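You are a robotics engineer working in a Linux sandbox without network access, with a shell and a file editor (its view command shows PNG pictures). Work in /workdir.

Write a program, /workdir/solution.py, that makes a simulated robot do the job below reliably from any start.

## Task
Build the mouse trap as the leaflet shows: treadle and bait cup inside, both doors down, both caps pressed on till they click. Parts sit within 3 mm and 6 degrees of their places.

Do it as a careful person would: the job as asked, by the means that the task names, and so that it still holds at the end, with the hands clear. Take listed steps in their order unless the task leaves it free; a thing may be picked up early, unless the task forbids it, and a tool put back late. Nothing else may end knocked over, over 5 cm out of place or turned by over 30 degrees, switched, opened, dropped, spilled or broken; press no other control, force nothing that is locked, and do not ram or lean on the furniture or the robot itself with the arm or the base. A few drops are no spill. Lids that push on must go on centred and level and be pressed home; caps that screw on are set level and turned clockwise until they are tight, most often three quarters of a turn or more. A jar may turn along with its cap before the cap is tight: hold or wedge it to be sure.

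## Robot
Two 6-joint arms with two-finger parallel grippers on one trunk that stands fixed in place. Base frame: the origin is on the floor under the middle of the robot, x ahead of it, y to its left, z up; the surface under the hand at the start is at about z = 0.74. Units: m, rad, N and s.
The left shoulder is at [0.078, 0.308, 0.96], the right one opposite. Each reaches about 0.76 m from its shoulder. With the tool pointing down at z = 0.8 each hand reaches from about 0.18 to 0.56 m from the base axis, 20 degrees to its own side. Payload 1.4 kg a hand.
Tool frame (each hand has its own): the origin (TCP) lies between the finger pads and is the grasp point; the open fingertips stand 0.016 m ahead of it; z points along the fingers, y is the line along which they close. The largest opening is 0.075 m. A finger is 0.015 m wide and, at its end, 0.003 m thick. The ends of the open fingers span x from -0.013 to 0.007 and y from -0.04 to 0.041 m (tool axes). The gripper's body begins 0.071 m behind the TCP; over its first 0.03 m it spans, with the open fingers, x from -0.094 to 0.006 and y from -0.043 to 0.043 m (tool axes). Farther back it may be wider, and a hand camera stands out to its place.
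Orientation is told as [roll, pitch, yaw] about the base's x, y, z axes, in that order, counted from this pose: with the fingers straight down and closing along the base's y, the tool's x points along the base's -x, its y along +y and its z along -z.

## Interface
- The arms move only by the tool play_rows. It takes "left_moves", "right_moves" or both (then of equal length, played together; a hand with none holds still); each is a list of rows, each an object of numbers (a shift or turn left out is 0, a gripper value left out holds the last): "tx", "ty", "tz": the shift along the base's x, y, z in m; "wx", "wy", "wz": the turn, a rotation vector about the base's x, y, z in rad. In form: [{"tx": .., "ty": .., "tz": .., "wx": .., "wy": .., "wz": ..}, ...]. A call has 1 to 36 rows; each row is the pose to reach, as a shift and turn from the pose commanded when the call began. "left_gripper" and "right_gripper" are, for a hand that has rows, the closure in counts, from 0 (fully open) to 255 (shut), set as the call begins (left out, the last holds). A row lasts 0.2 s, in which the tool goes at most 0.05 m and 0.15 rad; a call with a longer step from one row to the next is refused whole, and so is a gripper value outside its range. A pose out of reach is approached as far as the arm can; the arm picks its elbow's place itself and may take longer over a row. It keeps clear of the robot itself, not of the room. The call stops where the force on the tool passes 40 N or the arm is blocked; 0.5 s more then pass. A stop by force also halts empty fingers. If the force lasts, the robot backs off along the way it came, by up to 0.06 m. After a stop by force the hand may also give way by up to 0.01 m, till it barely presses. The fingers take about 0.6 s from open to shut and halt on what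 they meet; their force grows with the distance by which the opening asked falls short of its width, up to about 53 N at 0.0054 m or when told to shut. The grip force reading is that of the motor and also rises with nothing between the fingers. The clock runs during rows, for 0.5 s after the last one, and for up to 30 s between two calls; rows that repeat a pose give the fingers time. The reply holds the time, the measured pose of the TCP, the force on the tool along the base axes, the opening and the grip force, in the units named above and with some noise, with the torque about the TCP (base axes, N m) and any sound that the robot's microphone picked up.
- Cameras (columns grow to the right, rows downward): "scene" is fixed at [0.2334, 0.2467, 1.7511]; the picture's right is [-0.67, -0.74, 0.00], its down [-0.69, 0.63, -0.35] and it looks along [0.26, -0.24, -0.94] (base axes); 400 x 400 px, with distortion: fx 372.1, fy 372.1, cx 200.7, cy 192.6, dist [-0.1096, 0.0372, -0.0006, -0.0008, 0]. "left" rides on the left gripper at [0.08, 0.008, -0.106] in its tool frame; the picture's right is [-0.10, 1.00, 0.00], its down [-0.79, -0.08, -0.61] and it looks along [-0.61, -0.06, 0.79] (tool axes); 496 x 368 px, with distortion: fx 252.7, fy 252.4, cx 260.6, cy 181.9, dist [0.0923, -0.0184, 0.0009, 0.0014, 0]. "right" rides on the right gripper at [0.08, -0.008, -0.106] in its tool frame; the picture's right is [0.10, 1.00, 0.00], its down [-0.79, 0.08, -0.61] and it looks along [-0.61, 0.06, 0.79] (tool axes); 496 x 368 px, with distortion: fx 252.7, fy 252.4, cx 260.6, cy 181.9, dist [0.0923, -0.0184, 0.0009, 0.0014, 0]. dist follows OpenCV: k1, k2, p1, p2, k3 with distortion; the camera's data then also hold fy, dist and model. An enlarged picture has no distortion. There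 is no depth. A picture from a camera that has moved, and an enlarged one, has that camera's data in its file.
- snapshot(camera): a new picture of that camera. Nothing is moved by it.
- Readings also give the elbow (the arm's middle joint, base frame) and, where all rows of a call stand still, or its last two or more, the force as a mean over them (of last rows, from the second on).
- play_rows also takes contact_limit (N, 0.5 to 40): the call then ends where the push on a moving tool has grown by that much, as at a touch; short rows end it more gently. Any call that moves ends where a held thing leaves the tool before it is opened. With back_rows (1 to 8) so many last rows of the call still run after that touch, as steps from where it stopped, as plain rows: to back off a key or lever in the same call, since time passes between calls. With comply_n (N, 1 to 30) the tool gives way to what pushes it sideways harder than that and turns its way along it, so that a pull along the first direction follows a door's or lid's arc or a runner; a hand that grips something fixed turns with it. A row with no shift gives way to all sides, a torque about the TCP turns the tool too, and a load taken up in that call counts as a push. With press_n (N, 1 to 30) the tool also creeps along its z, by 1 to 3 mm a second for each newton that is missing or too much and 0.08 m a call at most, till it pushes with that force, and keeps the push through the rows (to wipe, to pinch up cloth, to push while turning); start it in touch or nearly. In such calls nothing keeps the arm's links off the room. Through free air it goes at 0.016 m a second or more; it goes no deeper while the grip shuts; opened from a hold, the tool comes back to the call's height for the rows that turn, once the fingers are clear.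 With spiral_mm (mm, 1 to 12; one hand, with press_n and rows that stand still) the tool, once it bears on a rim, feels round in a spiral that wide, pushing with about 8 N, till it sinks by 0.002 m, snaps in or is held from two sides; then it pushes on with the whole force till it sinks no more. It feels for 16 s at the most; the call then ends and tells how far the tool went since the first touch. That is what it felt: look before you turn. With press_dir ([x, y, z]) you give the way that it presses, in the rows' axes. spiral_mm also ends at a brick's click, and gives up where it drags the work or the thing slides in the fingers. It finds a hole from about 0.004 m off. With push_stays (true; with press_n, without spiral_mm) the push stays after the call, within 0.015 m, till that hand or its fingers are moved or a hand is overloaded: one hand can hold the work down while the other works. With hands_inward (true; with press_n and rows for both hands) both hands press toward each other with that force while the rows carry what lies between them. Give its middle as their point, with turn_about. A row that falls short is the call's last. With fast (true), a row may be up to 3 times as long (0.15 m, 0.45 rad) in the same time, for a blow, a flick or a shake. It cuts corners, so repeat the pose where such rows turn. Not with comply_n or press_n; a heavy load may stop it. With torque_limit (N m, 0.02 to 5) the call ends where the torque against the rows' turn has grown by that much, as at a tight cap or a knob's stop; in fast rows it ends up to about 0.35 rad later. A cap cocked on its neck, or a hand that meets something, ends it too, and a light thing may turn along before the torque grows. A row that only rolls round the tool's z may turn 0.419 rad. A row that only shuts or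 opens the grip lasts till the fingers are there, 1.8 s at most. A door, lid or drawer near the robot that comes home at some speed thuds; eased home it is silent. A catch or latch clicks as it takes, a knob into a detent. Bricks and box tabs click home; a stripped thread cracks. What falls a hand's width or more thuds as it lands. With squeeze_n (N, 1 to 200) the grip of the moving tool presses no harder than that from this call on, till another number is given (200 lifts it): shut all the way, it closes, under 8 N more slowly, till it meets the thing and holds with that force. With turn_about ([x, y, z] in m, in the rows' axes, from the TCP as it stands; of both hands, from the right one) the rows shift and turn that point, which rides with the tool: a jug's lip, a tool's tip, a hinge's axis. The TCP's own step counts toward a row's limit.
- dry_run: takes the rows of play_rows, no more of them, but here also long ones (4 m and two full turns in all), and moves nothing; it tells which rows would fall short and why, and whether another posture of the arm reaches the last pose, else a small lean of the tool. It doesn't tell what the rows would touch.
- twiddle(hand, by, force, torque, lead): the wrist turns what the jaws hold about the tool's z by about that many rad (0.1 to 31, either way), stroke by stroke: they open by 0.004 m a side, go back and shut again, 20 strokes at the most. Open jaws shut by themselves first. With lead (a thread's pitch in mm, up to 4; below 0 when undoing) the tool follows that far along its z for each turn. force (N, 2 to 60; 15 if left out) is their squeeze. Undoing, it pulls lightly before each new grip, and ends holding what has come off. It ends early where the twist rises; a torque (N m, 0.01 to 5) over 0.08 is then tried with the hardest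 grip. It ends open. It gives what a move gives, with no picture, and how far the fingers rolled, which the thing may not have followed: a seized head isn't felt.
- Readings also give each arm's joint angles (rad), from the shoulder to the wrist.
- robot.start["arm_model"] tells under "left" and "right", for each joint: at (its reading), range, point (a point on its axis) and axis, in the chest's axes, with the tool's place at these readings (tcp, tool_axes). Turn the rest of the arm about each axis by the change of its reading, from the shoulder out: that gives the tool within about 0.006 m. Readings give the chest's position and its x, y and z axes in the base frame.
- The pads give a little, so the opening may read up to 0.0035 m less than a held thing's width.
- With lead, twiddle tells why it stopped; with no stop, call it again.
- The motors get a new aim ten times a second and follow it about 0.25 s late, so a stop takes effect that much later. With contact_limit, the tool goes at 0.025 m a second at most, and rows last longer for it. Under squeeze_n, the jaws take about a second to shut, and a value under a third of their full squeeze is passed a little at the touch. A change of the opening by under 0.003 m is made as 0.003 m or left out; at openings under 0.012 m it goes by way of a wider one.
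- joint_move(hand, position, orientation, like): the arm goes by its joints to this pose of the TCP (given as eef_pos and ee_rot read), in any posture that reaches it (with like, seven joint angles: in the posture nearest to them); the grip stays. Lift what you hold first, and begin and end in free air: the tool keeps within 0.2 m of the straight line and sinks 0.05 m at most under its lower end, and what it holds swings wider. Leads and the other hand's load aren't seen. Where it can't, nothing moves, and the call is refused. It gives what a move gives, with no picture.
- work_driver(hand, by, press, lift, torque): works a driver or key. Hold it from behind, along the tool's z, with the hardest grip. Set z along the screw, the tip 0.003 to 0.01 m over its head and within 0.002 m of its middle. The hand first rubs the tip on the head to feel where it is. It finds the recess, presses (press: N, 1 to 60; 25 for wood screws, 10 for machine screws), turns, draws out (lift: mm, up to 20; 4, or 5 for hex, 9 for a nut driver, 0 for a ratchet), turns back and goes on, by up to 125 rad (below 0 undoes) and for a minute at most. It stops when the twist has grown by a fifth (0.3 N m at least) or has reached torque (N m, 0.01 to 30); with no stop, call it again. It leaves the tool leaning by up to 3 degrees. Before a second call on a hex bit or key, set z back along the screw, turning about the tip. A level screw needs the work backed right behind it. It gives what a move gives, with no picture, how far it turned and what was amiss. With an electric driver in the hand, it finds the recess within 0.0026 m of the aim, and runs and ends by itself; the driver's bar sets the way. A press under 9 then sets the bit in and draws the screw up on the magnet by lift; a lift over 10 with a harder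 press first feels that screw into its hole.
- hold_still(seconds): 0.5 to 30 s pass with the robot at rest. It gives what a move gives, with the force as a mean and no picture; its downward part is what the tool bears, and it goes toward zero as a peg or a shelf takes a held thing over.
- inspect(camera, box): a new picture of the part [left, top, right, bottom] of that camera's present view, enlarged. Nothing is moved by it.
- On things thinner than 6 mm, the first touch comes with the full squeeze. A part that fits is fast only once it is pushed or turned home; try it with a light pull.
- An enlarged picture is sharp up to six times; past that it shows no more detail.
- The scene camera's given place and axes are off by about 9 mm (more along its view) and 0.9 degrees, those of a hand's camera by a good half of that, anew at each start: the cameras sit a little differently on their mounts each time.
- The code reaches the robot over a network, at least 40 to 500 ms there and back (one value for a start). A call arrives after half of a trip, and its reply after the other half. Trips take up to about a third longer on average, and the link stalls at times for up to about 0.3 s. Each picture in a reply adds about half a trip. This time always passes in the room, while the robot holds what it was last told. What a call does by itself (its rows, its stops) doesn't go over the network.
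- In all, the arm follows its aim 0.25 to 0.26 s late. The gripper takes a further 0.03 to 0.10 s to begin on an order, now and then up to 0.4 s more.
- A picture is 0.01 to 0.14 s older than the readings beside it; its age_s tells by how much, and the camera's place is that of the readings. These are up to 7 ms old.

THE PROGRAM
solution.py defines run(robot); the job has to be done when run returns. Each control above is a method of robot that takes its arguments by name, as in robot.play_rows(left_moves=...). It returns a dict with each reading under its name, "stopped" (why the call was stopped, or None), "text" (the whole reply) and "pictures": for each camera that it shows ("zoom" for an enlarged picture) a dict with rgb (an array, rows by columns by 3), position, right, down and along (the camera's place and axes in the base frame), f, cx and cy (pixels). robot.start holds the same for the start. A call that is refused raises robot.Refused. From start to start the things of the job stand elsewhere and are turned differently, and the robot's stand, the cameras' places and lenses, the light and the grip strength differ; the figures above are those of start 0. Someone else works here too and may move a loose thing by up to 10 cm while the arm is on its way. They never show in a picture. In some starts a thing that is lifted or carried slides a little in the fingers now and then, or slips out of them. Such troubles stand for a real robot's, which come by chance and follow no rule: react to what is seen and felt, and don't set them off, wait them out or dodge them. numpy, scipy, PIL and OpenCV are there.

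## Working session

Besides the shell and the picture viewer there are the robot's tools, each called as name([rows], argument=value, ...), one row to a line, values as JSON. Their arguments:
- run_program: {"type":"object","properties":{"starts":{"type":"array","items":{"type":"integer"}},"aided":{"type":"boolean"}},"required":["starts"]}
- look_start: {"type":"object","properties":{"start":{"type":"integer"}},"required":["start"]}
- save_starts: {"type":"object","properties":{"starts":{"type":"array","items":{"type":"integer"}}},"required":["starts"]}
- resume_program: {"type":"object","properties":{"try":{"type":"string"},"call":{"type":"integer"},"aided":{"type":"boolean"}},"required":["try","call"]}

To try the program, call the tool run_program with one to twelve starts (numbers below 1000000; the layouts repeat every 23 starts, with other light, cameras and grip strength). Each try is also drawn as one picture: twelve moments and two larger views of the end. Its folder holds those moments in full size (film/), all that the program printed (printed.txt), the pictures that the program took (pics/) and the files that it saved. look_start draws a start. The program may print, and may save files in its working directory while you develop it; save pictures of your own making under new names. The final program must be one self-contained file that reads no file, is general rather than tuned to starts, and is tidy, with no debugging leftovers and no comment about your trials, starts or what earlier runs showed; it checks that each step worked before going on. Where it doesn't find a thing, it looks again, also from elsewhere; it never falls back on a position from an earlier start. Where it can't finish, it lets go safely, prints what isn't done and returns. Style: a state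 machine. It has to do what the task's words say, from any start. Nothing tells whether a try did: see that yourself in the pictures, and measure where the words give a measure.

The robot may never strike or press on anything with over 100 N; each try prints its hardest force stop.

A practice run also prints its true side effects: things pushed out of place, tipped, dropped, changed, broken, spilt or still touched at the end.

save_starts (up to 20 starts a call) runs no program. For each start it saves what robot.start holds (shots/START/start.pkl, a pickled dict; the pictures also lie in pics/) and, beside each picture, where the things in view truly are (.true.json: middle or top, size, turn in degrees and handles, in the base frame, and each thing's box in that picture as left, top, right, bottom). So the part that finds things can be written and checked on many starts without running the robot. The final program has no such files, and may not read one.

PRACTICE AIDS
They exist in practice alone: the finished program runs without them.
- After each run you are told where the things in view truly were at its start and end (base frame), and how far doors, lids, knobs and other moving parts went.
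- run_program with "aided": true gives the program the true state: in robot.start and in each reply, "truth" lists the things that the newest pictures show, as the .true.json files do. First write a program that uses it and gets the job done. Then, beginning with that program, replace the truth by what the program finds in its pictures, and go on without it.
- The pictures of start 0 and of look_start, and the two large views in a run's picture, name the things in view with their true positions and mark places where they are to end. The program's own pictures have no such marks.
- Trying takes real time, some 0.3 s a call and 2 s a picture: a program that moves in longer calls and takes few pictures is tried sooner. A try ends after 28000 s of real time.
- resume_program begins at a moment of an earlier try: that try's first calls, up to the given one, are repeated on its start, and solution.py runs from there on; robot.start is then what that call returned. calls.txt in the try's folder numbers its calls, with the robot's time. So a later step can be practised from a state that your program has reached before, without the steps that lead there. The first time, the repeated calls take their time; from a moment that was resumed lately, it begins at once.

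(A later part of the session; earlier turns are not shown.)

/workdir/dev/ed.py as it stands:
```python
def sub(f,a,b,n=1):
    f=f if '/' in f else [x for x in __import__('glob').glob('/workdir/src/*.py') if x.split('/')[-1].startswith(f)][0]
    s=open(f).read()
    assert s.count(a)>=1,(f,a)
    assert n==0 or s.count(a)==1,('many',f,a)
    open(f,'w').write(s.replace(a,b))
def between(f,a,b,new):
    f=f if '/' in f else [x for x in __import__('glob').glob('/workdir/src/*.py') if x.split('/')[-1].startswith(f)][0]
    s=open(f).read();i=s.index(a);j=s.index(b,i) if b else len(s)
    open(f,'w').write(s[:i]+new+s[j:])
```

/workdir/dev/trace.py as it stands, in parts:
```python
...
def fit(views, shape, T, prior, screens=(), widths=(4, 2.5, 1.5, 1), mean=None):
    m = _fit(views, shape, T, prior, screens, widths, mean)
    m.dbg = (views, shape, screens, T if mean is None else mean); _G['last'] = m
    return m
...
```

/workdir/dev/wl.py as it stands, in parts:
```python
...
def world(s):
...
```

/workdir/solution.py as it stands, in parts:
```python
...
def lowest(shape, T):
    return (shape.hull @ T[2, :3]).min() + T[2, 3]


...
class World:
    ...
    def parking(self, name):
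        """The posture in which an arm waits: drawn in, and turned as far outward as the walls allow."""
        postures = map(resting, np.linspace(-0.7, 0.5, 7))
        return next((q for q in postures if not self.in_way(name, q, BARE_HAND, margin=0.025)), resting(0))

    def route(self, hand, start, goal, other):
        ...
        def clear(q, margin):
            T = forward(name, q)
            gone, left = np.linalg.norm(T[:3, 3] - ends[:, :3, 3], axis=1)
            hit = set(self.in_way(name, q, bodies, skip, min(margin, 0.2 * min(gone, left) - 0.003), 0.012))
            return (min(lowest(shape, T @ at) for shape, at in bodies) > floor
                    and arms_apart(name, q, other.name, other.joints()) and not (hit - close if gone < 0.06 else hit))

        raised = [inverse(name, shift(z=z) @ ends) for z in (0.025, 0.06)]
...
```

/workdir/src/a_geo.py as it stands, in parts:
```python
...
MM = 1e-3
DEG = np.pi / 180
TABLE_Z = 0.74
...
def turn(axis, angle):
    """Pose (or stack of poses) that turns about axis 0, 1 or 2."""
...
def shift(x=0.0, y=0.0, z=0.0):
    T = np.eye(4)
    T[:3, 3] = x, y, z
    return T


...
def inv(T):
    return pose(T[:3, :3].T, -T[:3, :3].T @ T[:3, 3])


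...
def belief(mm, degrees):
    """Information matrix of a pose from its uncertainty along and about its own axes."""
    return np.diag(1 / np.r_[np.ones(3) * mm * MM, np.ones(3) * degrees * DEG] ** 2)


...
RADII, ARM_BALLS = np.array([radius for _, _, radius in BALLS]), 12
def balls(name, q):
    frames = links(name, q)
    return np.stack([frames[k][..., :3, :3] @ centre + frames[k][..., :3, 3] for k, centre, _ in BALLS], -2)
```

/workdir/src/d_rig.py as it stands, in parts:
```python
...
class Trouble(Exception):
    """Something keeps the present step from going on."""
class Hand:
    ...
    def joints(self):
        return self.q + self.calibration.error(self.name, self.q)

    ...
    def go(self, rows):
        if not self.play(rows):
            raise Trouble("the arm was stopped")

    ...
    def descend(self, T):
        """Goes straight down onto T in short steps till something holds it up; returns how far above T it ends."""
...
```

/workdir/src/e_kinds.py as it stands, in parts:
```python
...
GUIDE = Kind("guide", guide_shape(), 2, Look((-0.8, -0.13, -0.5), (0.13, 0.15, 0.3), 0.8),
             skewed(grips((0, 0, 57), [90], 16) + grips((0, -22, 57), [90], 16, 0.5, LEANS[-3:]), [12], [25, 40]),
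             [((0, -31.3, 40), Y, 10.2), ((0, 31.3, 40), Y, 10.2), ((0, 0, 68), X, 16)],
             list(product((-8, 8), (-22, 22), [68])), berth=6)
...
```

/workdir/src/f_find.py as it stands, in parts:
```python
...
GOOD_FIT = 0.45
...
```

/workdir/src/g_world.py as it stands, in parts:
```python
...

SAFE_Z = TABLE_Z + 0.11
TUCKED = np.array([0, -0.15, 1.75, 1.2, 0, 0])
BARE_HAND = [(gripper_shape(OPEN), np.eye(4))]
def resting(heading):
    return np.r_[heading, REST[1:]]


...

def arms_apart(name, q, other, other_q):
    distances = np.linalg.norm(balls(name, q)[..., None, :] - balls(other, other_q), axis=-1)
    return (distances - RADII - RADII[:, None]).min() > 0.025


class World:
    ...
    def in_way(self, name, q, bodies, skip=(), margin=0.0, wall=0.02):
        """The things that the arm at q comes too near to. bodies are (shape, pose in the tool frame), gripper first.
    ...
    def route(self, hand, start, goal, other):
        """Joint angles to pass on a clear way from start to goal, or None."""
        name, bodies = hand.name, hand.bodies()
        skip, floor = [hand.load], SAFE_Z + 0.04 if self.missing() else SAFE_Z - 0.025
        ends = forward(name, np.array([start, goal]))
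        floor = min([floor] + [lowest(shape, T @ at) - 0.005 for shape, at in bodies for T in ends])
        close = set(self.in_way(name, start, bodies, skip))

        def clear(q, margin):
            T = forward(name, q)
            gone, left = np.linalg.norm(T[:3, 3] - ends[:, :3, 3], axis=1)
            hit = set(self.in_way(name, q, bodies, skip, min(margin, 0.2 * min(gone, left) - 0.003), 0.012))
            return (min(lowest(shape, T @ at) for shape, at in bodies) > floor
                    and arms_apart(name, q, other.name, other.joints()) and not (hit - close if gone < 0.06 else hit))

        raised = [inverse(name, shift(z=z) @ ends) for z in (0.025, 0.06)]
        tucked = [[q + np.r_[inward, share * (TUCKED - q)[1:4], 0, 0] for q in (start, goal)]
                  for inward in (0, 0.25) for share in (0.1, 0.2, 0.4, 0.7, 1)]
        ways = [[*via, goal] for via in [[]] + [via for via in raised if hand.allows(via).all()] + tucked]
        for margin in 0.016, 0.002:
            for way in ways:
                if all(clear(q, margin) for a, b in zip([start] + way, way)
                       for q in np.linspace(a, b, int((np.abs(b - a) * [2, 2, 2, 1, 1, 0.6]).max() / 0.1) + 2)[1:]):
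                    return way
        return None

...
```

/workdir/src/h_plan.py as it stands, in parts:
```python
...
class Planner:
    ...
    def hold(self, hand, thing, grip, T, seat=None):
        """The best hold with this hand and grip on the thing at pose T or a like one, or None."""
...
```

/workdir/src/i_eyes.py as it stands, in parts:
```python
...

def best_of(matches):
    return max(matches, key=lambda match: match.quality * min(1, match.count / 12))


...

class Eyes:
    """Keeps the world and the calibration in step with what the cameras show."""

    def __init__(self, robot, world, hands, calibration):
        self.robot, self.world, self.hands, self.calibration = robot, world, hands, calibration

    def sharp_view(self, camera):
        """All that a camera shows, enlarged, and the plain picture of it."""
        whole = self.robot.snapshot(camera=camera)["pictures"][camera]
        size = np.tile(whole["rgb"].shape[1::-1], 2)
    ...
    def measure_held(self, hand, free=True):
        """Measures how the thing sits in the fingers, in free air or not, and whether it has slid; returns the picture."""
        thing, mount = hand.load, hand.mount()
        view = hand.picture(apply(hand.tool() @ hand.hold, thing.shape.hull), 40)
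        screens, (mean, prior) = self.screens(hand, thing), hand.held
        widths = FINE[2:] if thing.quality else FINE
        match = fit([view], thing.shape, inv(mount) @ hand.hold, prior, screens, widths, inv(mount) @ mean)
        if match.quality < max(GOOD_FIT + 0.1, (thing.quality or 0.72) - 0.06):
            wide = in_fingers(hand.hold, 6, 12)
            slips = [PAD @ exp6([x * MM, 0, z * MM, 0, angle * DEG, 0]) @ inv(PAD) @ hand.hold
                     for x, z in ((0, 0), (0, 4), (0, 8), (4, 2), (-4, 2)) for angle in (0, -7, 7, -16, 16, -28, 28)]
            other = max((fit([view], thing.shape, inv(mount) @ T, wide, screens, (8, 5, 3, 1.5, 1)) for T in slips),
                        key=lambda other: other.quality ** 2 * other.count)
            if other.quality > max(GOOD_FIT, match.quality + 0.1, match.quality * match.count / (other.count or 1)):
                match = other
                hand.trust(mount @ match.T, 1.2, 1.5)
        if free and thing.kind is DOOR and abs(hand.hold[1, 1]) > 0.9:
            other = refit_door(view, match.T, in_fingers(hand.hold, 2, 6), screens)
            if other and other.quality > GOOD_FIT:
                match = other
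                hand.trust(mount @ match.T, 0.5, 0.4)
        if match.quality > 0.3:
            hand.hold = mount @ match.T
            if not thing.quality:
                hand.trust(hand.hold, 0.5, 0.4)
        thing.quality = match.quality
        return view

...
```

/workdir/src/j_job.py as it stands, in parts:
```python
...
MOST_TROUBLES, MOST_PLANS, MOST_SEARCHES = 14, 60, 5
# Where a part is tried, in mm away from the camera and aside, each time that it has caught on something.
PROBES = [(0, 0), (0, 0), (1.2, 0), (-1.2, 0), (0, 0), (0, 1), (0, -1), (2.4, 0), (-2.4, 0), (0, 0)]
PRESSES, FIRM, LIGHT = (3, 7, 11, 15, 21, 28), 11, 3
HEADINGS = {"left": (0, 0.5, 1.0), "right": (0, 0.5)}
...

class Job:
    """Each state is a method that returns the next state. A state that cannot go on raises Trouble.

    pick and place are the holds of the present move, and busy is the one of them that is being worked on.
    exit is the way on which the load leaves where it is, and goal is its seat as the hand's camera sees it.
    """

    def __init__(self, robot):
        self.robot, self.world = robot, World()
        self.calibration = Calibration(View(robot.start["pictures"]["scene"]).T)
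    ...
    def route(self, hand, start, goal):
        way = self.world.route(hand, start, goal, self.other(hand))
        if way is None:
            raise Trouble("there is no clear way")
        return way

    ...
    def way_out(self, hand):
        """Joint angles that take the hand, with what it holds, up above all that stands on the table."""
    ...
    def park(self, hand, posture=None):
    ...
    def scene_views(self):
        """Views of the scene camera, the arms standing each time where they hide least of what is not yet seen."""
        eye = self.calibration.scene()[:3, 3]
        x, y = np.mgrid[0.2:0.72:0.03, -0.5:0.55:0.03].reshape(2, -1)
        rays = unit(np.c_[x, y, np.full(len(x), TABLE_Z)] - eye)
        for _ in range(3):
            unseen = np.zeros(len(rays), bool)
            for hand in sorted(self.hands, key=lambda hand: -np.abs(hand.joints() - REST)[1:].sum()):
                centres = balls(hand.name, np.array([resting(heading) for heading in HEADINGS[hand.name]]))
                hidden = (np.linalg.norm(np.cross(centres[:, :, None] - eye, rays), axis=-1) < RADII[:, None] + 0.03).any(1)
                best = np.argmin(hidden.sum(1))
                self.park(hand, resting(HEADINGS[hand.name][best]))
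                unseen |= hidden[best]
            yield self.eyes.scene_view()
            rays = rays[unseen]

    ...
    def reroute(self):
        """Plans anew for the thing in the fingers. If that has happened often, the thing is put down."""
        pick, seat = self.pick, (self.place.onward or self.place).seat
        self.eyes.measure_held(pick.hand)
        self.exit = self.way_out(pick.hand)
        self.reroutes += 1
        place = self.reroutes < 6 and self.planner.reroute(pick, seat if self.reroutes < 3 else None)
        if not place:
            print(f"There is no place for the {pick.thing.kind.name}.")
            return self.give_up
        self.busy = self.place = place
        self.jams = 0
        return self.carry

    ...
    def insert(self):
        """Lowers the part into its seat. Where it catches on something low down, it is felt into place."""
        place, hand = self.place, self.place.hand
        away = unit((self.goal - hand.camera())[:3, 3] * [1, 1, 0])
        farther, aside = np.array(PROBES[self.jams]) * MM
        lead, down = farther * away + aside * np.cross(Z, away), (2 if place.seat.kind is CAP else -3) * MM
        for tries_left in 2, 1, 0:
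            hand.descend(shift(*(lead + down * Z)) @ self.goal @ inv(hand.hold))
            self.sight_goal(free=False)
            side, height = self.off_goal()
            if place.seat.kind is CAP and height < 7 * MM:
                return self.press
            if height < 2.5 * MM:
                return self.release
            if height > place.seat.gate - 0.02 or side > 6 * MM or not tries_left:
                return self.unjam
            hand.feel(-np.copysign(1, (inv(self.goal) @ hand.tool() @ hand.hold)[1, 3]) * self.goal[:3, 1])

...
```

```bash
cd /workdir/dev; grep -n "def belief" -A5 ../src/a_geo.py; grep -n "arms_apart" ../src/*.py; cat > e1.py <<'EOF'
from ed import *
sub('g_','''def arms_apart(name, q, other, other_q):
    distances = np.linalg.norm(balls(name, q)[..., None, :] - balls(other, other_q), axis=-1)
    return (distances - RADII - RADII[:, None]).min() > 0.025
''','''def arms_gap(name, q, other):
    """How near an arm at q comes to the other one."""
    distances = np.linalg.norm(balls(name, q)[..., None, :] - balls(other.name, other.joints()), axis=-1)
    return (distances - RADII - RADII[:, None]).min()
''')
sub('g_','''        close = set(self.in_way(name, start, bodies, skip))
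''','''        close = set(self.in_way(name, start, bodies, skip))
        elbow_room = min(ELBOW_ROOM, arms_gap(name, start, other) - 3 * MM)
''')
sub('g_','''arms_apart(name, q, other.name, other.joints()) and''','''arms_gap(name, q, other) > elbow_room and''')
sub('g_','''SAFE_Z = TABLE_Z + 0.11
''','''SAFE_Z, ELBOW_ROOM = TABLE_Z + 0.11, 0.025
''')
sub('i_','''        if match.quality < max(GOOD_FIT + 0.1, (thing.quality or 0.72) - 0.06):
''','''        if thing.kind is GUIDE and abs(hand.hold[1, 0]) > 0.99:
            other = fit([view], thing.shape, inv(mount) @ flush(hand.hold), prior + FLUSH, screens, widths, inv(mount) @ flush(mean))
            match = other if other.quality > match.quality - 0.03 else match
        if match.quality < max(GOOD_FIT + 0.1, (thing.quality or 0.72) - 0.06):
''')
sub('i_','''class Eyes:
''','''def flush(hold):
    """The hold of a guide whose broad faces lie flat on the pads. They tell its heading when it is seen from end on."""
    return hold @ turn(2, np.arctan(hold[1, 1] / hold[1, 0]))


class Eyes:
''')
sub('i_','''def best_of(matches):''','''FLUSH = belief(np.inf, (np.inf, np.inf, 0.25))


def best_of(matches):''')
sub('j_','''# Where a part is tried, in mm away from the camera and aside, each time that it has caught on something.
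PROBES = [(0, 0), (0, 0), (1.2, 0), (-1.2, 0), (0, 0), (0, 1), (0, -1), (2.4, 0), (-2.4, 0), (0, 0)]
''','''# How a part is tried each time that it has caught on something: mm away from the camera, mm aside, degrees turned.
PROBES = [(0, 0, 0), (0, 0, 0), (1.2, 0, 0), (-1.2, 0, 0), (0, 0, 0), (0, 0.7, 0.9), (0, -0.7, -0.9),
          (0, 1, 0), (0, -1, 0), (2.4, 0, 0), (-2.4, 0, 0)]
''')
sub('j_','''        farther, aside = np.array(PROBES[self.jams]) * MM
''','''        farther, aside, angle = np.multiply(PROBES[self.jams], (MM, MM, DEG))
''')
sub('j_','''            hand.descend(shift(*(lead + down * Z)) @ self.goal @ inv(hand.hold))
''','''            hand.descend(shift(*(lead + down * Z)) @ self.goal @ turn(2, angle) @ inv(hand.hold))
''')
sub('j_','''        self.eyes.measure_held(pick.hand)
        self.exit = self.way_out(pick.hand)
''','''        self.park(self.other(pick.hand))
        self.eyes.measure_held(pick.hand)
        self.exit = self.way_out(pick.hand)
''')
sub('j_','''                self.park(hand, resting(HEADINGS[hand.name][best]))
''','''                with suppress(NoWay):
                    self.park(hand, resting(HEADINGS[hand.name][best]))
''')
sub('j_','''            raise Trouble("there is no clear way")
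''','''            raise NoWay("there is no clear way")
''')
sub('j_','''class Job:
''','''class NoWay(Trouble):
    """An arm cannot get to where it should go."""


class Job:
''')
EOF
PYTHONPATH=. python e1.py; grep -n "arms_apart" ../src/*.py *.py | head; cat ../src/h_plan.py
```

```text
94:def belief(mm, degrees):
95-    """Information matrix of a pose from its uncertainty along and about its own axes."""
96-    return np.diag(1 / np.r_[np.ones(3) * mm * MM, np.ones(3) * degrees * DEG] ** 2)
97-
98-
99-# ---------------------------------------------------------------- arm kinematics
../src/g_world.py:19:def arms_apart(name, q, other, other_q):
../src/g_world.py:149:                    and arms_apart(name, q, other.name, other.joints()) and not (hit - close if gone < 0.06 else hit))
../src/h_plan.py:94:        return arms_apart(hand.name, q, other, self.world.parking(other))
../src/h_plan.py:94:        return arms_apart(hand.name, q, other, self.world.parking(other))
e1.py:2:sub('g_','''def arms_apart(name, q, other, other_q):
e1.py:14:sub('g_','''arms_apart(name, q, other.name, other.joints()) and''','''arms_gap(name, q, other) > elbow_room and''')
t47.py:7:        print('NO WAY',hand.name,start,goal,other.joints(),'apart start',arms_apart(hand.name,start,other.name,other.joints()),'goal',arms_apart(hand.name,goal,other.name,other.joints()))
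t47.py:9:            print(forward(hand.name,q)[:3,3],arms_apart(hand.name,q,other.name,other.joints()),[t.kind.name for t in s.in_way(hand.name,q,hand.bodies(),[hand.load],0.002,0.012)],min(lowest(sh,forward(hand.name,q)@at) for sh,at in hand.bodies()))
t7.py:6:        print(sh,[([t.kind.name[:3] for t in W.in_way(h.name,q,h.bodies(),[h.load],0.0)],[t.kind.name[:3] for t in W.in_way(h.name,q,h.bodies(),[h.load],0.016)],int(arms_apart(h.name,q,o.name,o.joints())),round(min(lowest(s,forward(h.name,q)@at) for s,at in h.bodies()),3)) for x,y in zip(way,way[1:]) if sh or x is not y and np.abs(x-y).max()>0 for q in np.linspace(x,y,6)])


# ---------------------------------------------------------------- planning

DETOUR, ANY_ONE, WIDEST = 2.5, -100, OPEN - 7 * MM
DRAG_STEP, DRAG_CELLS, TABLE_FRICTION = 0.02, 20, 0.7
DOOR_LYING = laid(DOOR.shape, turn(1, 86.8 * DEG) @ shift(z=-0.05))


def way_up(hand, tool, rise, height, slant):
    """Joint angles from a tool pose up by height, or None.

    Above rise the hand backs off by that share of its lean, and it may be drawn in to stay in reach.
    """
    inward, way = unit((arm_base(hand.name) - tool[:3, 3]) * [1, 1, 0]), []
    back = -slant * tool[:3, 2] * [1, 1, 0] / max(-tool[2, 2], 0.6)
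    for dz in np.r_[np.linspace(0, rise, int(rise / 0.025) + 2), np.linspace(rise, height, 5)[1:]]:
        pulls = np.arange(0, 0.1 if dz > rise else 0.001, 0.005)
        q = inverse(hand.name, np.array([shift(*(pull * inward + (dz - rise) * (dz > rise) * back + dz * Z)) @ tool
                                         for pull in pulls]))
        if not hand.allows(q).any():
            return None
        way.append(q[np.argmax(hand.allows(q))])
    return way


def rise_at(kind, seat=None):
    """How far a thing has to go straight up to be well clear of where it stands."""
    return seat.gate + 0.02 if seat else 0.04 if kind is DOOR else 0.025


def toppled(shape, T):
    """The attitude in which a thing comes to rest that is let go on the table at pose T."""
    spokes, nudges = shape.skin.mean(0) - shape.hull, turn(2, np.arange(0, 360, 5) * DEG)
    nudges = np.r_[[np.eye(4)], nudges @ turn(0, 2 * DEG) @ nudges.transpose(0, 2, 1)]
    while k := np.argmin(((nudges @ T)[:, 2, :3] @ spokes.T).max(1)):
        T = nudges[k] @ T
    return laid(shape, pose(T[:3, :3]))


def let_go(pick):
    """The attitude nearest to upright in which this hold can put a fallen thing on the table, after its cost.

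    If it cannot turn the thing, that is the attitude in which it was taken. The last item is how the thing then rests.
    """
    G, shape = pick.grip.G, pick.thing.shape
    axis = G[:3, 1] * np.sign(G[:3, 1] @ np.cross(Z, G[:3, 2]))
    for degrees, above in product((0, 5, 12, 24, 33, 50, 65, 90, 105), (0, 3 * MM)):
        attitude = shift(z=above) @ laid(shape, exp6(np.r_[0, 0, 0, degrees * DEG * axis]))
        if (attitude @ G)[2, 2] < -0.3 and clears_table(gripper_shape(pick.grip.width + 20 * MM), attitude @ G):
            break
    else:
        degrees, attitude = 130, laid(shape, pose(pick.T[:3, :3]))
    rest = toppled(shape, attitude)
    return (degrees / 8, attitude, None) if rest[2, 2] > 0.95 else (degrees / 16 + 4 * DETOUR, attitude, rest)


def pivoting(grip, degrees):
    """How a door that is held askew by its top is swung in the fingers: its poses before and after, and the new grip."""
    sign, hinge = np.sign(grip.G[0, 2]), shift(*apply(grip.G @ PAD, 4 * MM * Z))
    start, end = (laid(DOOR.shape, shift(-sign * swing / 2 * MM) @ turn(1, -sign * (8 + swing) * DEG)) for swing in (0, degrees))
    return start, end, Grip(hinge @ turn(1, sign * degrees * DEG) @ inv(hinge) @ grip.G, grip.width)


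def pivots(grip):
    return grip.G[2, 3] > 0.088 and abs(grip.G[1, 1]) > 0.95 and -0.85 < grip.G[2, 2] < -0.42


class Hold:
    """A hand holding a thing at pose T by a grip.

    opening is that of the fingers before or after. way leads up from there, straight for the first rise, and
    blockers are in it. Fingers that are hooked under the thing first have to go back to the tool pose clear.
    Where a door is swung in the fingers, swung is the hold that this leads to and onward the one in its seat.
    Where the thing is dragged here, track lists the shifts on its way.
    """

    def __init__(self, hand, thing, grip, T, seat, opening, rise, way, blockers, clear):
        self.hand, self.thing, self.grip, self.T, self.seat, self.clear = hand, thing, grip, T, seat, clear
        self.opening, self.rise, self.way, self.upper, self.blockers = opening, rise, way, way[-4:], blockers
        self.cost = grip.cost + DETOUR * len(blockers)
        self.local = self.swung = self.onward = self.track = None


class Planner:
    """Chooses the next thing to move, as a pair of holds: where it is taken and where it is put."""

    def __init__(self, world, hands):
        self.world, self.hands = world, hands
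        self.failed, self.board_moves = [], 0

    def clear_of_other(self, hand, q):
        other = next(name for name in SIDE if name != hand.name)
        return arms_apart(hand.name, q, other, self.world.parking(other))

    def strains(self, hand, kind, poses, grip, seat=None):
        """The strain of holding a thing at each pose, in each of its like turns."""
        tools = poses[..., None, :, :] @ kind.turns @ grip.G
        return np.maximum(hand.strain(tools), hand.strain(shift(z=rise_at(kind, seat)) @ tools))

    def hidden(self, hold):
        """The share of the held thing that the hand's camera does not see, just above its place."""
        thing, T = hold.thing, shift(z=hold.seat.gate - 0.004 if hold.seat else 0.004) @ hold.T
        points = apply(T, thing.shape.points[::len(thing.shape.points) // 20 + 1])
        camera, lens = T @ hold.grip.G @ hold.hand.mount(), hold.hand.lens
        eye, hidden = camera[:3, 3], ~lens.shows(lens.pixels(apply(inv(camera), points)), 10)
        for other in self.world.things:
            if other is not thing and (other.kind, thing.kind) != (RACK, DOOR) and np.linalg.norm((other.T - T)[:2, 3]) < 0.2:
                hidden |= other.shape.hides(apply(inv(other.T), eye), apply(inv(other.T), points))
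        return hidden.mean()

    def failures(self, hold):
        """How often a hold like this one has been tried in vain."""
        gaps = [gap(one.T @ one.grip.G, hold.T @ hold.grip.G) for one in self.failed if one.hand is hold.hand]
        return sum(distance < 0.02 and angle < 0.15 for distance, angle in gaps)

    def hold_at(self, hand, thing, grip, T, seat):
        """The hold on the thing at just this pose; None if it is out of reach or something fixed is in the way."""
        world, kind, tool, rise = self.world, thing.kind, T @ grip.G, rise_at(thing.kind, seat)
        if seat and not hand.sees_foot(grip):
            return None
        least, clear = snug(thing.shape, grip, tuple(T[2, :3].round(2))), None
        if least > WIDEST and T[2, 2] > 0.9 and grip not in kind.grips:
            least, clear, rise = snug(thing.shape, grip, tuple(-grip.G[:3, 2])), shift(-0.005, 0, -0.04), rise + 0.03
        if least > WIDEST:
            return None
        if not seat and not kind.stands(T) and lowest(thing.shape, T) > TABLE_Z + 0.008:
            rise += 0.06 if kind in (DOOR, TUNNEL) else 0.02
        opening = np.clip(least + (19 if kind.stands(T) else 10) * MM, 13 * MM, OPEN) if grip.width else 0
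        gripper, movable = gripper_shape(opening), set(world.of(*PARTS)) - set(world.of(DOOR))
        bodies, back = [(gripper, np.eye(4))], [] if clear is None else way_up(hand, tool @ clear, rise, rise, 0)
        if back is None:
            return None
        height = max(rise + 0.01, SAFE_Z - min(lowest(gripper, tool), lowest(thing.shape, T)))
        found, margin = [], 0 if kind.stands(T) else -MM
        by_frame = not seat and world.by_frame(thing.shape, T)
        for rise, slant in [(rise, 0.7), (rise, 0), (rise, 1.3)] + [(rise / 2, 1.3)] * by_frame:
            way = way_up(hand, tool, rise, height, slant)
            if way is None or not self.clear_of_other(hand, np.array(way)):
                continue
            hit = {one for q in way + back[:-4] for one in world.in_way(hand.name, q, bodies, [thing], margin)}
            if grip.width:
                tools = forward(hand.name, np.array(way[:1] * (grip.after is not grip) + way[-4:]))
                hit.update(world.grazed(thing, T, tools @ inv(grip.after.G)))
            if hit <= movable:
                blockers = [one for one in world.things if one in hit]
                found.append(Hold(hand, thing, grip, T, seat, opening, rise, way, blockers, clear))
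                found[-1].local = inv(world.board.T) @ T
                if not hit:
                    break
        return min(found, key=lambda hold: hold.cost, default=None)

    def hold(self, hand, thing, grip, T, seat=None):
        """The best hold with this hand and grip on the thing at pose T or a like one, or None."""
        strains, best = self.strains(hand, thing.kind, T, grip, seat), None
        for k in np.argsort(strains)[:12]:
            if strains[k] + grip.cost >= (best.cost - 0.1 if best else np.inf):
                break
            hold = self.hold_at(hand, thing, grip, T @ thing.kind.turns[k], seat)
            if hold:
                hold.cost += strains[k] + 3 * self.hidden(hold) + 1.5 * self.failures(hold)
                if seat:
                    hold.cost += 2 * hand.sees_little(self.world.board, shift(z=hold.rise) @ hold.T @ grip.G, thing, inv(grip.G))
                best = hold if not best or hold.cost < best.cost else best
        return best

    def holds(self, thing, T, seat=None, slack=2.2, more=()):
        """The holds on the thing at pose T, by its own grips or more, that are within slack of the best, best first."""
        tries = [(self.strains(hand, thing.kind, T, grip, seat).min() + grip.cost, hand, grip)
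                 for hand in self.hands for grip in dict.fromkeys([*thing.kind.grips, *more])
                 if not seat or grip.after is grip]
        found, best = [], np.inf
        for least, hand, grip in sorted(tries, key=lambda one: one[0]):
            if least >= best + slack:
                break
            hold = self.hold(hand, thing, grip, T, seat)
            if hold:
                found, best = found + [hold], min(best, hold.cost)
        return sorted(found, key=lambda hold: hold.cost)

    def viewpoints(self, hand, points, count, other):
        """Postures in which the hand's camera sees the points above the fingers, near by and unlike each other."""
        q = np.random.default_rng(0).uniform((-0.8, -0.6, 0.9, -0.3, 1.0, -1.6), (1.5, 1.2, 2.6, 1.4, 2.15, 1.6), (40000, 6))
        tools = forward(hand.name, q)
        cameras = tools @ hand.mount()
        C = (points - cameras[:, None, :3, 3]) @ cameras[:, :3, :3]
        uv = hand.lens.pixels(C)
        good = (hand.lens.shows(uv, 25).all(1) & (uv[..., 1].mean(1) < hand.lens.centre[1] - 25)
                & (tools[:, 2, 3] > SAFE_Z + 0.08) & (tools[:, 2, 2] < -0.6))
        q, distance, novelty = q[good], np.linalg.norm(C[good].mean(1), axis=1), np.full(good.sum(), 1.5)
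        while count and np.isfinite(novelty).any():
            k = np.argmax(novelty - 3 * distance)
            novelty[k] = -np.inf
            if (not self.world.in_way(hand.name, q[k], BARE_HAND, margin=0.05)
                    and self.world.route(hand, hand.joints(), q[k], other) is not None):
                yield q[k]
                count, novelty = count - 1, np.minimum(novelty, np.linalg.norm((q - q[k]) * [1.5, 1, 1, 1, 1.5, 0.6], axis=1))

    def spots(self, yaws):
        """Poses on the floor under all of the table."""
        x, y, yaw = np.meshgrid(np.arange(0.2, 0.72, 0.025), np.arange(-0.6, 0.6, 0.025), yaws)
        poses = turn(2, yaw.ravel())
        poses[:, :2, 3] = np.c_[x.ravel(), y.ravel()]
        return poses[np.minimum(*self.world.table.inside(poses[:, :3, 3])) > 0.04]

    def set_down(self, picks, onward=(), reserved=(), attitude=None, rest=None):
        """The best of the picks with a hold on a free spot from which one of the onward holds can follow.

        The thing is let go as it rests, or in the given attitude, from which it tips to rest: upright, if not given.
        """
        thing, best = picks[0].thing, (np.inf, None, None)
        kind, world, picks, onward = thing.kind, self.world, picks[:8], (onward or picks)[:8 if rest is None else 16]
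        folds = kind.folds if attitude is None and kind is not DOOR else 1
        if rest is None:
            rest = DOOR_LYING if kind is DOOR else shift(z=kind.rest)
        spots = self.spots(np.arange(0, 360 / folds, 30) * DEG)
        room = world.room(kind.shape, spots @ rest, [one for one in world.things + list(reserved) if one is not thing])
        spots, room = spots[room > 0.025], room[room > 0.025]
        crowd = ((12 if attitude is None else 24) * np.maximum(0.11 - room, 0)
                 + 1.5 * np.linalg.norm(spots[:, :2, 3] - thing.T[:2, 3], axis=1))
        puts, rests = spots @ (rest if attitude is None else attitude), spots @ rest
        there, on = (np.array([hold.cost + self.strains(hold.hand, kind, poses, hold.grip.after).min(1)
                               + hold.grip.after.cost for hold in holds]) for holds, poses in ((picks, puts), (onward, rests)))
        estimates = crowd + there.min(0) + on.min(0)
        for n in np.argsort(estimates)[:200]:
            if estimates[n] >= best[0] - 0.2:
                break
            pick, last = picks[np.argmin(there[:, n])], onward[np.argmin(on[:, n])]
            place = self.hold(pick.hand, thing, pick.grip.after, puts[n])
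            again = place and not place.blockers and self.hold(last.hand, thing, last.grip.after, rests[n])
            if again:
                best = min(best, (crowd[n] + pick.cost + place.cost + again.cost + last.cost, pick, place),
< truncated lines 248-277 >
...  return np.inf, None, None
        spots = self.spots(np.arange(0, 360, 15) * DEG)
        room = world.room(thing.shape, spots @ end, [one for one in world.things if one is not thing])
        costs = (hand.strain(spots @ start @ pick.grip.G) + hand.strain(spots @ end @ grip.G) + 12 * np.maximum(0.11 - room, 0)
                 + 1.5 * np.linalg.norm(spots[:, :2, 3] - thing.T[:2, 3], axis=1) + np.where(room > 0.025, 0, np.inf))
        for n in np.argsort(costs)[:150]:
            swung = np.isfinite(costs[n]) and self.hold_at(hand, thing, grip, spots[n] @ end, None)
            place = swung and not swung.blockers and self.hold_at(hand, thing, pick.grip, spots[n] @ start, None)
            if place and not place.blockers:
                place.swung, place.onward = swung, onward
                return pick.cost + costs[n] + onward.cost, pick, place
        return np.inf, None, None

    def door_detours(self, picks, seat):
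        """Moves for a door that cannot go straight to the seat: it is swung in the fingers, or first laid down for that."""
        thing, onward = picks[0].thing, []
        swings = (self.pivot(pick, seat) for pick in picks if pivots(pick.grip))
        options = list(islice((option for option in swings if option[1]), 2))
        if options:
            return options
        for again in self.pinchers(thing, DOOR_LYING):
            if place := pivots(again.grip) and self.pivot(again, seat)[2]:
                again.cost += place.onward.cost
                onward.append(again)
        picks = [pick for pick in picks if abs(pick.grip.G[1, 1]) > 0.9 and (DOOR_LYING @ pick.grip.G)[2, 2] ** 2 > 0.4]
        if not picks or not onward:
            return []
        cost, pick, place = self.set_down(picks, sorted(onward, key=lambda hold: hold.cost))
        return [(cost + DETOUR, pick, place)]

    def tracks(self, pick):
        """Yields the cells of a grid to which this hold can drag its thing, the nearest first, each with the way there."""
        world, hand, thing, tool = self.world, pick.hand, pick.thing, pick.T @ pick.grip.G
        tip = fingertip(tool)
        lever = TABLE_FRICTION * (tip[2] - TABLE_Z)
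        steps = [step for step in sorted(product((-1, 0, 1), repeat=2), key=np.linalg.norm)[1:] if thing.fallen()
                 or (np.abs(apply(inv(pick.T), tip + lever * np.r_[unit(step), 0])[:2]) < thing.shape.high[:2]).all()]
        bodies, ways, queue = [(gripper_shape(0), np.eye(4))], {(0, 0): []}, deque([(0, 0)])
        while queue:
            last = queue.popleft()
            for cell in ((last[0] + dx, last[1] + dy) for dx, dy in steps):
                if cell not in ways and np.abs(cell).max() <= DRAG_CELLS:
                    moved = shift(*np.multiply(cell, DRAG_STEP))
                    ways[cell], q, T = ways[last] + [moved], inverse(hand.name, moved @ tool), moved @ pick.T
                    margin = min(2 * len(ways[cell]) - 3, 5) * MM
                    if (hand.allows(q) and np.min(world.table.inside(apply(T, thing.shape.hull))) > 2 * margin
                            and all(apart(thing.shape, T, one.shape, one.T, margin) for one in world.things if one is not thing)
                            and not world.in_way(hand.name, q, bodies, [thing], -MM) and self.clear_of_other(hand, q)):
                        queue.append(cell)
                        yield cell, ways[cell]

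    def drag(self, thing):
        """Like set_down, for a thing that no grip can take: it is drawn along the table to where one can.

        A standing thing that cannot be hooked only gets a short pull, which brings it a little nearer.
        """
        kind, span = thing.kind, range(-DRAG_CELLS, DRAG_CELLS + 1)
        poses = np.array([shift(x * DRAG_STEP, y * DRAG_STEP) for x in span for y in span]) @ thing.T
        takers = [(hand, grip) for hand in self.hands for grip in (pinched(kind, thing.T) if thing.fallen() else kind.grips)
                  if grip.cost < 1]
        ease = np.array([self.strains(hand, kind, poses, grip).min(1) + grip.cost for hand, grip in takers])
        roomy = self.world.room(kind.shape, poses, [one for one in self.world.things if one is not thing]) > 0.015

        @lru_cache(maxsize=None)
        def takeable(n):
            holds = (self.hold(takers[k][0], thing, takers[k][1], poses[n]) for k in np.argsort(ease[:, n])[:6] if ease[k, n] < 1.5)
            return roomy[n] and any(hold and not hold.blockers and hold.cost < 2 for hold in holds)

        tries = sorted(((hand.strain(thing.T @ grip.G) + grip.cost, hand, grip) for grip in touches(kind, thing.T)
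                        for hand in self.hands), key=lambda one: one[0])
        picks = (self.hold_at(hand, thing, grip, thing.T, None) for cost, hand, grip in tries if np.isfinite(cost))
        for pick in islice((pick for pick in picks if pick and not pick.blockers and self.failures(pick) < 3), 120):
            for (x, y), track in self.tracks(pick):
                if len(track) > 1 and takeable(span.index(x) * len(span) + span.index(y)):
                    track = track if thing.fallen() or pick.grip.cost < UNHOOKED else track[:2]
                    if place := self.hold_at(pick.hand, thing, pick.grip, track[-1] @ thing.T, None):
                        place.track = track
                        return 3 * DETOUR, pick, place
        return np.inf, None, None

    def cleared(self, pick, place, depth=2):
        """The move itself, or the one that first takes a loose thing out of its way."""
        for hold in (pick, place):
            if hold.blockers:
                space = Thing(Kind("hand", gripper_shape(hold.opening)), hold.T @ hold.grip.G)
                return self.aside(hold.blockers[0], [space], depth)
        return pick, place

    def aside(self, thing, reserved, depth=2):
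        """A move that takes a part to a free spot, clear of the reserved things, or None."""
        picks = self.picks(thing) if depth else []
        if not picks:
            return None
        if thing.fallen():
            seat = next(seat for seat in self.world.open_seats() if seat.kind is thing.kind)
            _, pick, place = self.stand_up(picks, self.holds(thing, self.world.board.T @ seat.T, seat), reserved)
        else:
            _, pick, place = self.set_down(picks, (), reserved)
        return pick and self.cleared(pick, place, depth - 1)

    def picks(self, thing, slack=None):
        """The holds on a thing where it is. A door cannot be stood down to be taken anew, so all of its holds count."""
        slack = slack or (np.inf if thing.kind is DOOR or thing.fallen() else 2.2)
        return self.holds(thing, thing.T, None, slack, pinched(thing.kind, thing.T) if thing.fallen() else ())

    def options(self, thing, picks, seat):
        """Moves that bring a part to the seat, or nearer to it, each as cost, pick and place."""
        kind, T = thing.kind, self.world.board.T @ seat.T
        if not picks:
            return []
        if thing.fallen() and kind is not DOOR:
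            places = self.holds(thing, T, seat)
            return [self.stand_up(picks, places)] if places else []
        taken = [pick.grip for pick in picks if thing.fallen() and pick.grip.G[2, 2] < -0.85]
        places = self.holds(thing, T, seat, np.inf if kind is DOOR else 2.2, taken)
        options = [(pick.cost + place.cost, pick, place) for pick in picks for place in places
                   if pick.hand is place.hand and pick.grip.after is place.grip]
        if kind is DOOR:
            return options or self.door_detours(picks, seat)
        if places and all(option[0] > DETOUR + 0.5 for option in options):
            cost, pick, place = self.set_down(picks, places)
            options.append((cost + DETOUR, pick, place))
        return options

    def part_move(self):
        """The next move for the present step of the leaflet, or None.

        Of two like parts, one that has fallen or lies on the board goes first, and neither is left without a way.
        """
        kind, table = self.world.open_seats()[0].kind, {}
        seats = [seat for seat in self.world.open_seats() if seat.kind is kind]
        for thing in self.world.of(kind):
            picks = self.picks(thing)
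            moves = {seat: [option for option in self.options(thing, picks, seat) if option[1]] for seat in seats}
            if not any(moves.values()) and kind.tops and not thing.stand and (drag := self.drag(thing))[1]:
                moves = {seat: [drag] for seat in seats}
            table.update({(thing, seat): moves[seat] for seat in seats})
        options = []
        for (thing, seat), moves in table.items():
            later = [move[0] for (other, place), rest in table.items() if other is not thing and place is not seat for move in rest]
            later = 0.9 * min(later + [20]) - 100 * self.world.on_board(thing) - 3 * thing.fallen()
            options += [(cost + later, pick, place) for cost, pick, place in moves]
        moves = (self.cleared(pick, place) for _, pick, place in sorted(options, key=lambda option: option[0])[:4])
        return next(filter(None, moves), None)

    def reroute(self, pick, seat):
        """Where a thing can go from the fingers as it now sits in them: into the seat, if given, or onto the table."""
        hand, thing, held = pick.hand, pick.thing, copy(pick)
        held.grip = Grip(inv(hand.hold), pick.grip.width)
        T = seat and self.world.board.T @ seat.T
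        if seat and thing.kind is DOOR and pivots(held.grip) and (place := self.pivot(held, seat)[2]):
            return place
        place = seat and self.hold(hand, thing, held.grip, T, seat)
        if place and not place.blockers and (thing.kind is not TUNNEL or abs(held.grip.G[2, 1]) < 0.06):
            return place
        if thing.kind is DOOR:
            return self.hold(hand, thing, held.grip, pick.T) or self.set_down([held])[2]
        return self.stand_up([held], self.holds(thing, T, seat) if seat else [pick])[2]

    def board_costs(self, poses):
        """An estimate of how awkward the rest of the work is with the board at each of these poses."""
        total = np.zeros(len(poses))
        for kind in GUIDE, TUNNEL, DOOR, HANDLE:
            things = self.world.of(kind)
            if not things:
                continue
            if kind is DOOR:
                picks = min(filter(None, map(self.picks, things)), key=len, default=[])
                ways = [(pick.cost, pick.hand, pick.grip) for pick in picks
                        if pick.grip.cost < 1.15 and pick.hand.sees_foot(pick.grip)]
            else:
                starts = np.array([thing.T for thing in things])
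                ways = [(min(self.strains(hand, kind, starts, grip).min(1).mean() + grip.cost, DETOUR + 1), hand, grip)
                        for hand in self.hands for grip in kind.grips if grip.after is grip and grip.cost < 1.15]
            for seat in self.world.open_seats():
                if seat.kind is kind:
                    total += np.min([np.full(len(poses), 12.0)] + [
                        cost + 1.5 * (self.strains(hand, kind, poses @ seat.T, grip, seat).min(1) + grip.cost)
                        for cost, hand, grip in ways], axis=0)
        return total

    def board_move(self, worth):
        """A move that brings the board to a place that is better by more than worth, or makes room there."""
        world, board = self.world, self.world.board
        now = self.board_costs(board.T[None])[0] - worth
        if now < 0 or self.board_moves > 2:
            return None
        spots = self.spots(yaw_of(board.T) + np.arange(-90, 91, 15) * DEG) @ shift(z=BOARD.rest)
        spots = spots[np.hypot(spots[:, 0, 3], spots[:, 1, 3]) < 0.58]
        spots = spots[world.room(board.shape, spots, world.of(FRAME, RACK, LEAFLET)) > 0.02]
        costs = (self.board_costs(spots) + 3 * np.linalg.norm(spots[:, :2, 3] - board.T[:2, 3], axis=1)
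                 + np.array([abs(yaw_of(inv(board.T) @ T)) for T in spots]))
        spots, costs, loose = spots[costs < now], costs[costs < now], world.of(*PARTS)
        room = np.array([world.room(board.shape, spots, [thing]) for thing in loose])
        costs += np.where(room < 0.014, DETOUR, 15 * np.maximum(0.035 - room, 0)).sum(0)
        picks = self.holds(board, board.T, None, 1.2) if (costs < now).any() else []
        for n in np.argsort(costs)[:40 if picks else 0]:
            if costs[n] >= now:
                break
            usable = [(pick.cost + self.strains(pick.hand, BOARD, spots[n], pick.grip)[0], pick)
                      for pick in picks]
            for cost, pick in sorted(usable, key=lambda option: option[0])[:3]:
                place = self.hold(pick.hand, board, pick.grip, spots[n])
                if place:
                    crowding = [thing for thing, distance in zip(loose, room[:, n]) if distance < 0.014] or self.shut_in(spots[n])
                    move = self.aside(crowding[0], [Thing(TRAP, spots[n])]) if crowding else self.cleared(pick, place)
                    if move:
                        return move
        return None

    def shut_in(self, T):
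        """The parts of the last steps that the hands can take now, but could not with the trap standing at pose T."""
        world, trap = self.world, Thing(TRAP, T)
        world.things.append(trap)
        things = [thing for thing in world.of(TUNNEL, HANDLE, CAP) if not self.picks(thing, ANY_ONE)]
        world.things.remove(trap)
        return [thing for thing in things if self.picks(thing, ANY_ONE)]

    def early_move(self):
        """A move that takes a later part aside which lies on the board, or which the trap would keep the hands from."""
        world = self.world
        awkward = [*filter(world.on_board, world.of(GUIDE, CUP, TUNNEL, HANDLE, CAP)), *self.shut_in(world.board.T)]
        moves = (self.aside(thing, [Thing(TRAP, world.board.T)]) for thing in awkward if thing.kind is not world.open_seats()[0].kind)
        return next(filter(None, moves), None)

    def room_move(self):
        """A move that takes a loose part away from the neighbourhood of one that is shut in."""
        world, kind = self.world, self.world.open_seats()[0].kind
        moves = (self.aside(other, [Thing(TRAP, flat(*thing.T[:2, 3], TABLE_Z, yaw)) for yaw in (0, 1, 2)])
                 for thing in world.of(kind) for other in world.near(thing.T) if other.kind not in (kind, DOOR))
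        return next(filter(None, moves), None)

    def tight_move(self):
        self.world.tight = True
        return self.part_move()

    def next_move(self):
        self.world.tight = False
        first = not self.world.built and not any(map(self.world.on_board, self.world.of(*PARTS))) and self.board_move(DETOUR)
        return first or self.early_move() or self.part_move() or self.board_move(0.5) or self.room_move() or self.tight_move()
```

```bash
cd /workdir/dev; cat > e1.py <<'EOF'
from ed import *
sub('g_','''def arms_gap(name, q, other):
    """How near an arm at q comes to the other one."""
    distances = np.linalg.norm(balls(name, q)[..., None, :] - balls(other.name, other.joints()), axis=-1)
''','''def arms_gap(name, q, other, other_q):
    distances = np.linalg.norm(balls(name, q)[..., None, :] - balls(other, other_q), axis=-1)
''')
sub('g_','arms_gap(name, start, other)','arms_gap(name, start, other.name, other.joints())')
sub('g_','''            return (min(lowest(shape, T @ at) for shape, at in bodies) > floor
                    and arms_gap(name, q, other) > elbow_room and not (hit - close if gone < 0.06 else hit))
''','''            return (min(lowest(shape, T @ at) for shape, at in bodies) > floor and not (hit - close if gone < 0.06 else hit)
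                    and arms_gap(name, q, other.name, other.joints()) > elbow_room)
''')
sub('h_','return arms_apart(hand.name, q, other, self.world.parking(other))','return arms_gap(hand.name, q, other, self.world.parking(other)) > ELBOW_ROOM')
EOF
PYTHONPATH=. python e1.py; cat build.sh; cat trace.py | head -44; ./build.sh dev; cd ..; python -c "
import solution"
```

```text
#!/bin/bash
# build.sh final | dev | <experiment file>
cd /workdir
case "$1" in
 final) cat src/*.py > solution.py;;
 dev) cat src/*.py dev/hook.py dev/trace.py > solution.py;;
 drop) (cat src/*.py dev/hook.py dev/trace.py dev/inject.py; echo "_KINDS='$2'.split(','); _COUNT=$3; _SALT=${4:-0}; _STATES='${5:-carry,set_down}'.split(','); _CHANCE=0.6") > solution.py;;
 *) cat src/*.py "$1" dev/hook.py > solution.py;;
esac
python -c "import ast;ast.parse(open('solution.py').read())" && wc -l solution.py

# ---- tracing
import functools as _ft
_G['shots'] = []; _G['truth'] = {}
def _draw(view, shape, T, screens, T0=None):
    im = np.ascontiguousarray(np.clip(view.rgb[:, :, ::-1] * 1.4, 0, 255).astype(np.uint8))
    i, X_, uv, n, _ = outline(view, shape, T, screens)
    for p, m in zip(uv, n):
        t = np.array([-m[1], m[0]]) * 0.7
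        cv2.line(im, tuple(np.rint((p - t) * 16).astype(int).tolist()), tuple(np.rint((p + t) * 16).astype(int).tolist()), (255, 0, 255), 1, cv2.LINE_AA, 4)
    return np.ascontiguousarray(im[::-1, ::-1])
_fit = fit
def fit(views, shape, T, prior, screens=(), widths=(4, 2.5, 1.5, 1), mean=None):
    m = _fit(views, shape, T, prior, screens, widths, mean)
    m.dbg = (views, shape, screens, T if mean is None else mean); _G['last'] = m
    return m
_best = best_of
def best_of(ms):
    m = _best(ms); _G['last'] = m; _G['all'] = ms
    return m
def _shot(tag):
    m = _G.get('last')
    if m is None: return ''
    views, shape, screens, mean = m.dbg
    _os.makedirs('ov', exist_ok=True); _G['k'] += 1
    im = _draw(views[0], shape, m.T, screens)
    cv2.putText(im, '%d c%d %s q%.2f' % (_G['k'], _G['n'], tag, m.quality), (4, 16), 0, 0.5, (0, 255, 255), 1, cv2.LINE_AA)
    cv2.imwrite('ov/%03d.jpg' % _G['k'], im, [cv2.IMWRITE_JPEG_QUALITY, 88])
    sd = np.sqrt(np.diag(np.linalg.inv(m.information)))
    return '#%d q%.2f n%d d%s sd(%.1f %.1f %.1f|%.1f %.1f %.1f)' % (_G['k'], m.quality, m.count, mmdeg(inv(mean) @ m.T), *(sd[:3] / MM), *(sd[3:] / DEG))
def _wrap(cls, name, after):
    f = getattr(cls, name)
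    @_ft.wraps(f)
    def g(self, *a, **k):
        r = f(self, *a, **k); after(self, r, *a, **k); return r
    setattr(cls, name, g)
def _truth(job_robot, kind, T):
    c = [t for t in (job_robot.truth or []) if t['name'].split()[-1] == kind.name]
    if not c: return ''
    p = apply(T, kind.shape.middle)
    t = min(c, key=lambda t: np.hypot(*(p[:2] - t['centre'][:2]))); f = 360 / kind.folds
    return ' truth%s yaw%.0f' % (np.round((p - t['centre']) / MM, 1), (yaw_of(T) / DEG - t['yaw'] + f / 2) % f - f / 2)
_wrap(Eyes, 'measure_fingers', lambda s, r, h: note(' fingers', _shot('fingers')))
_wrap(Eyes, 'measure_board', lambda s, r, h, *a, **k: note(' board', _shot('board'), 'FAIL' if r is None else _truth(s.robot, BOARD, r)))
3191 solution.py
```

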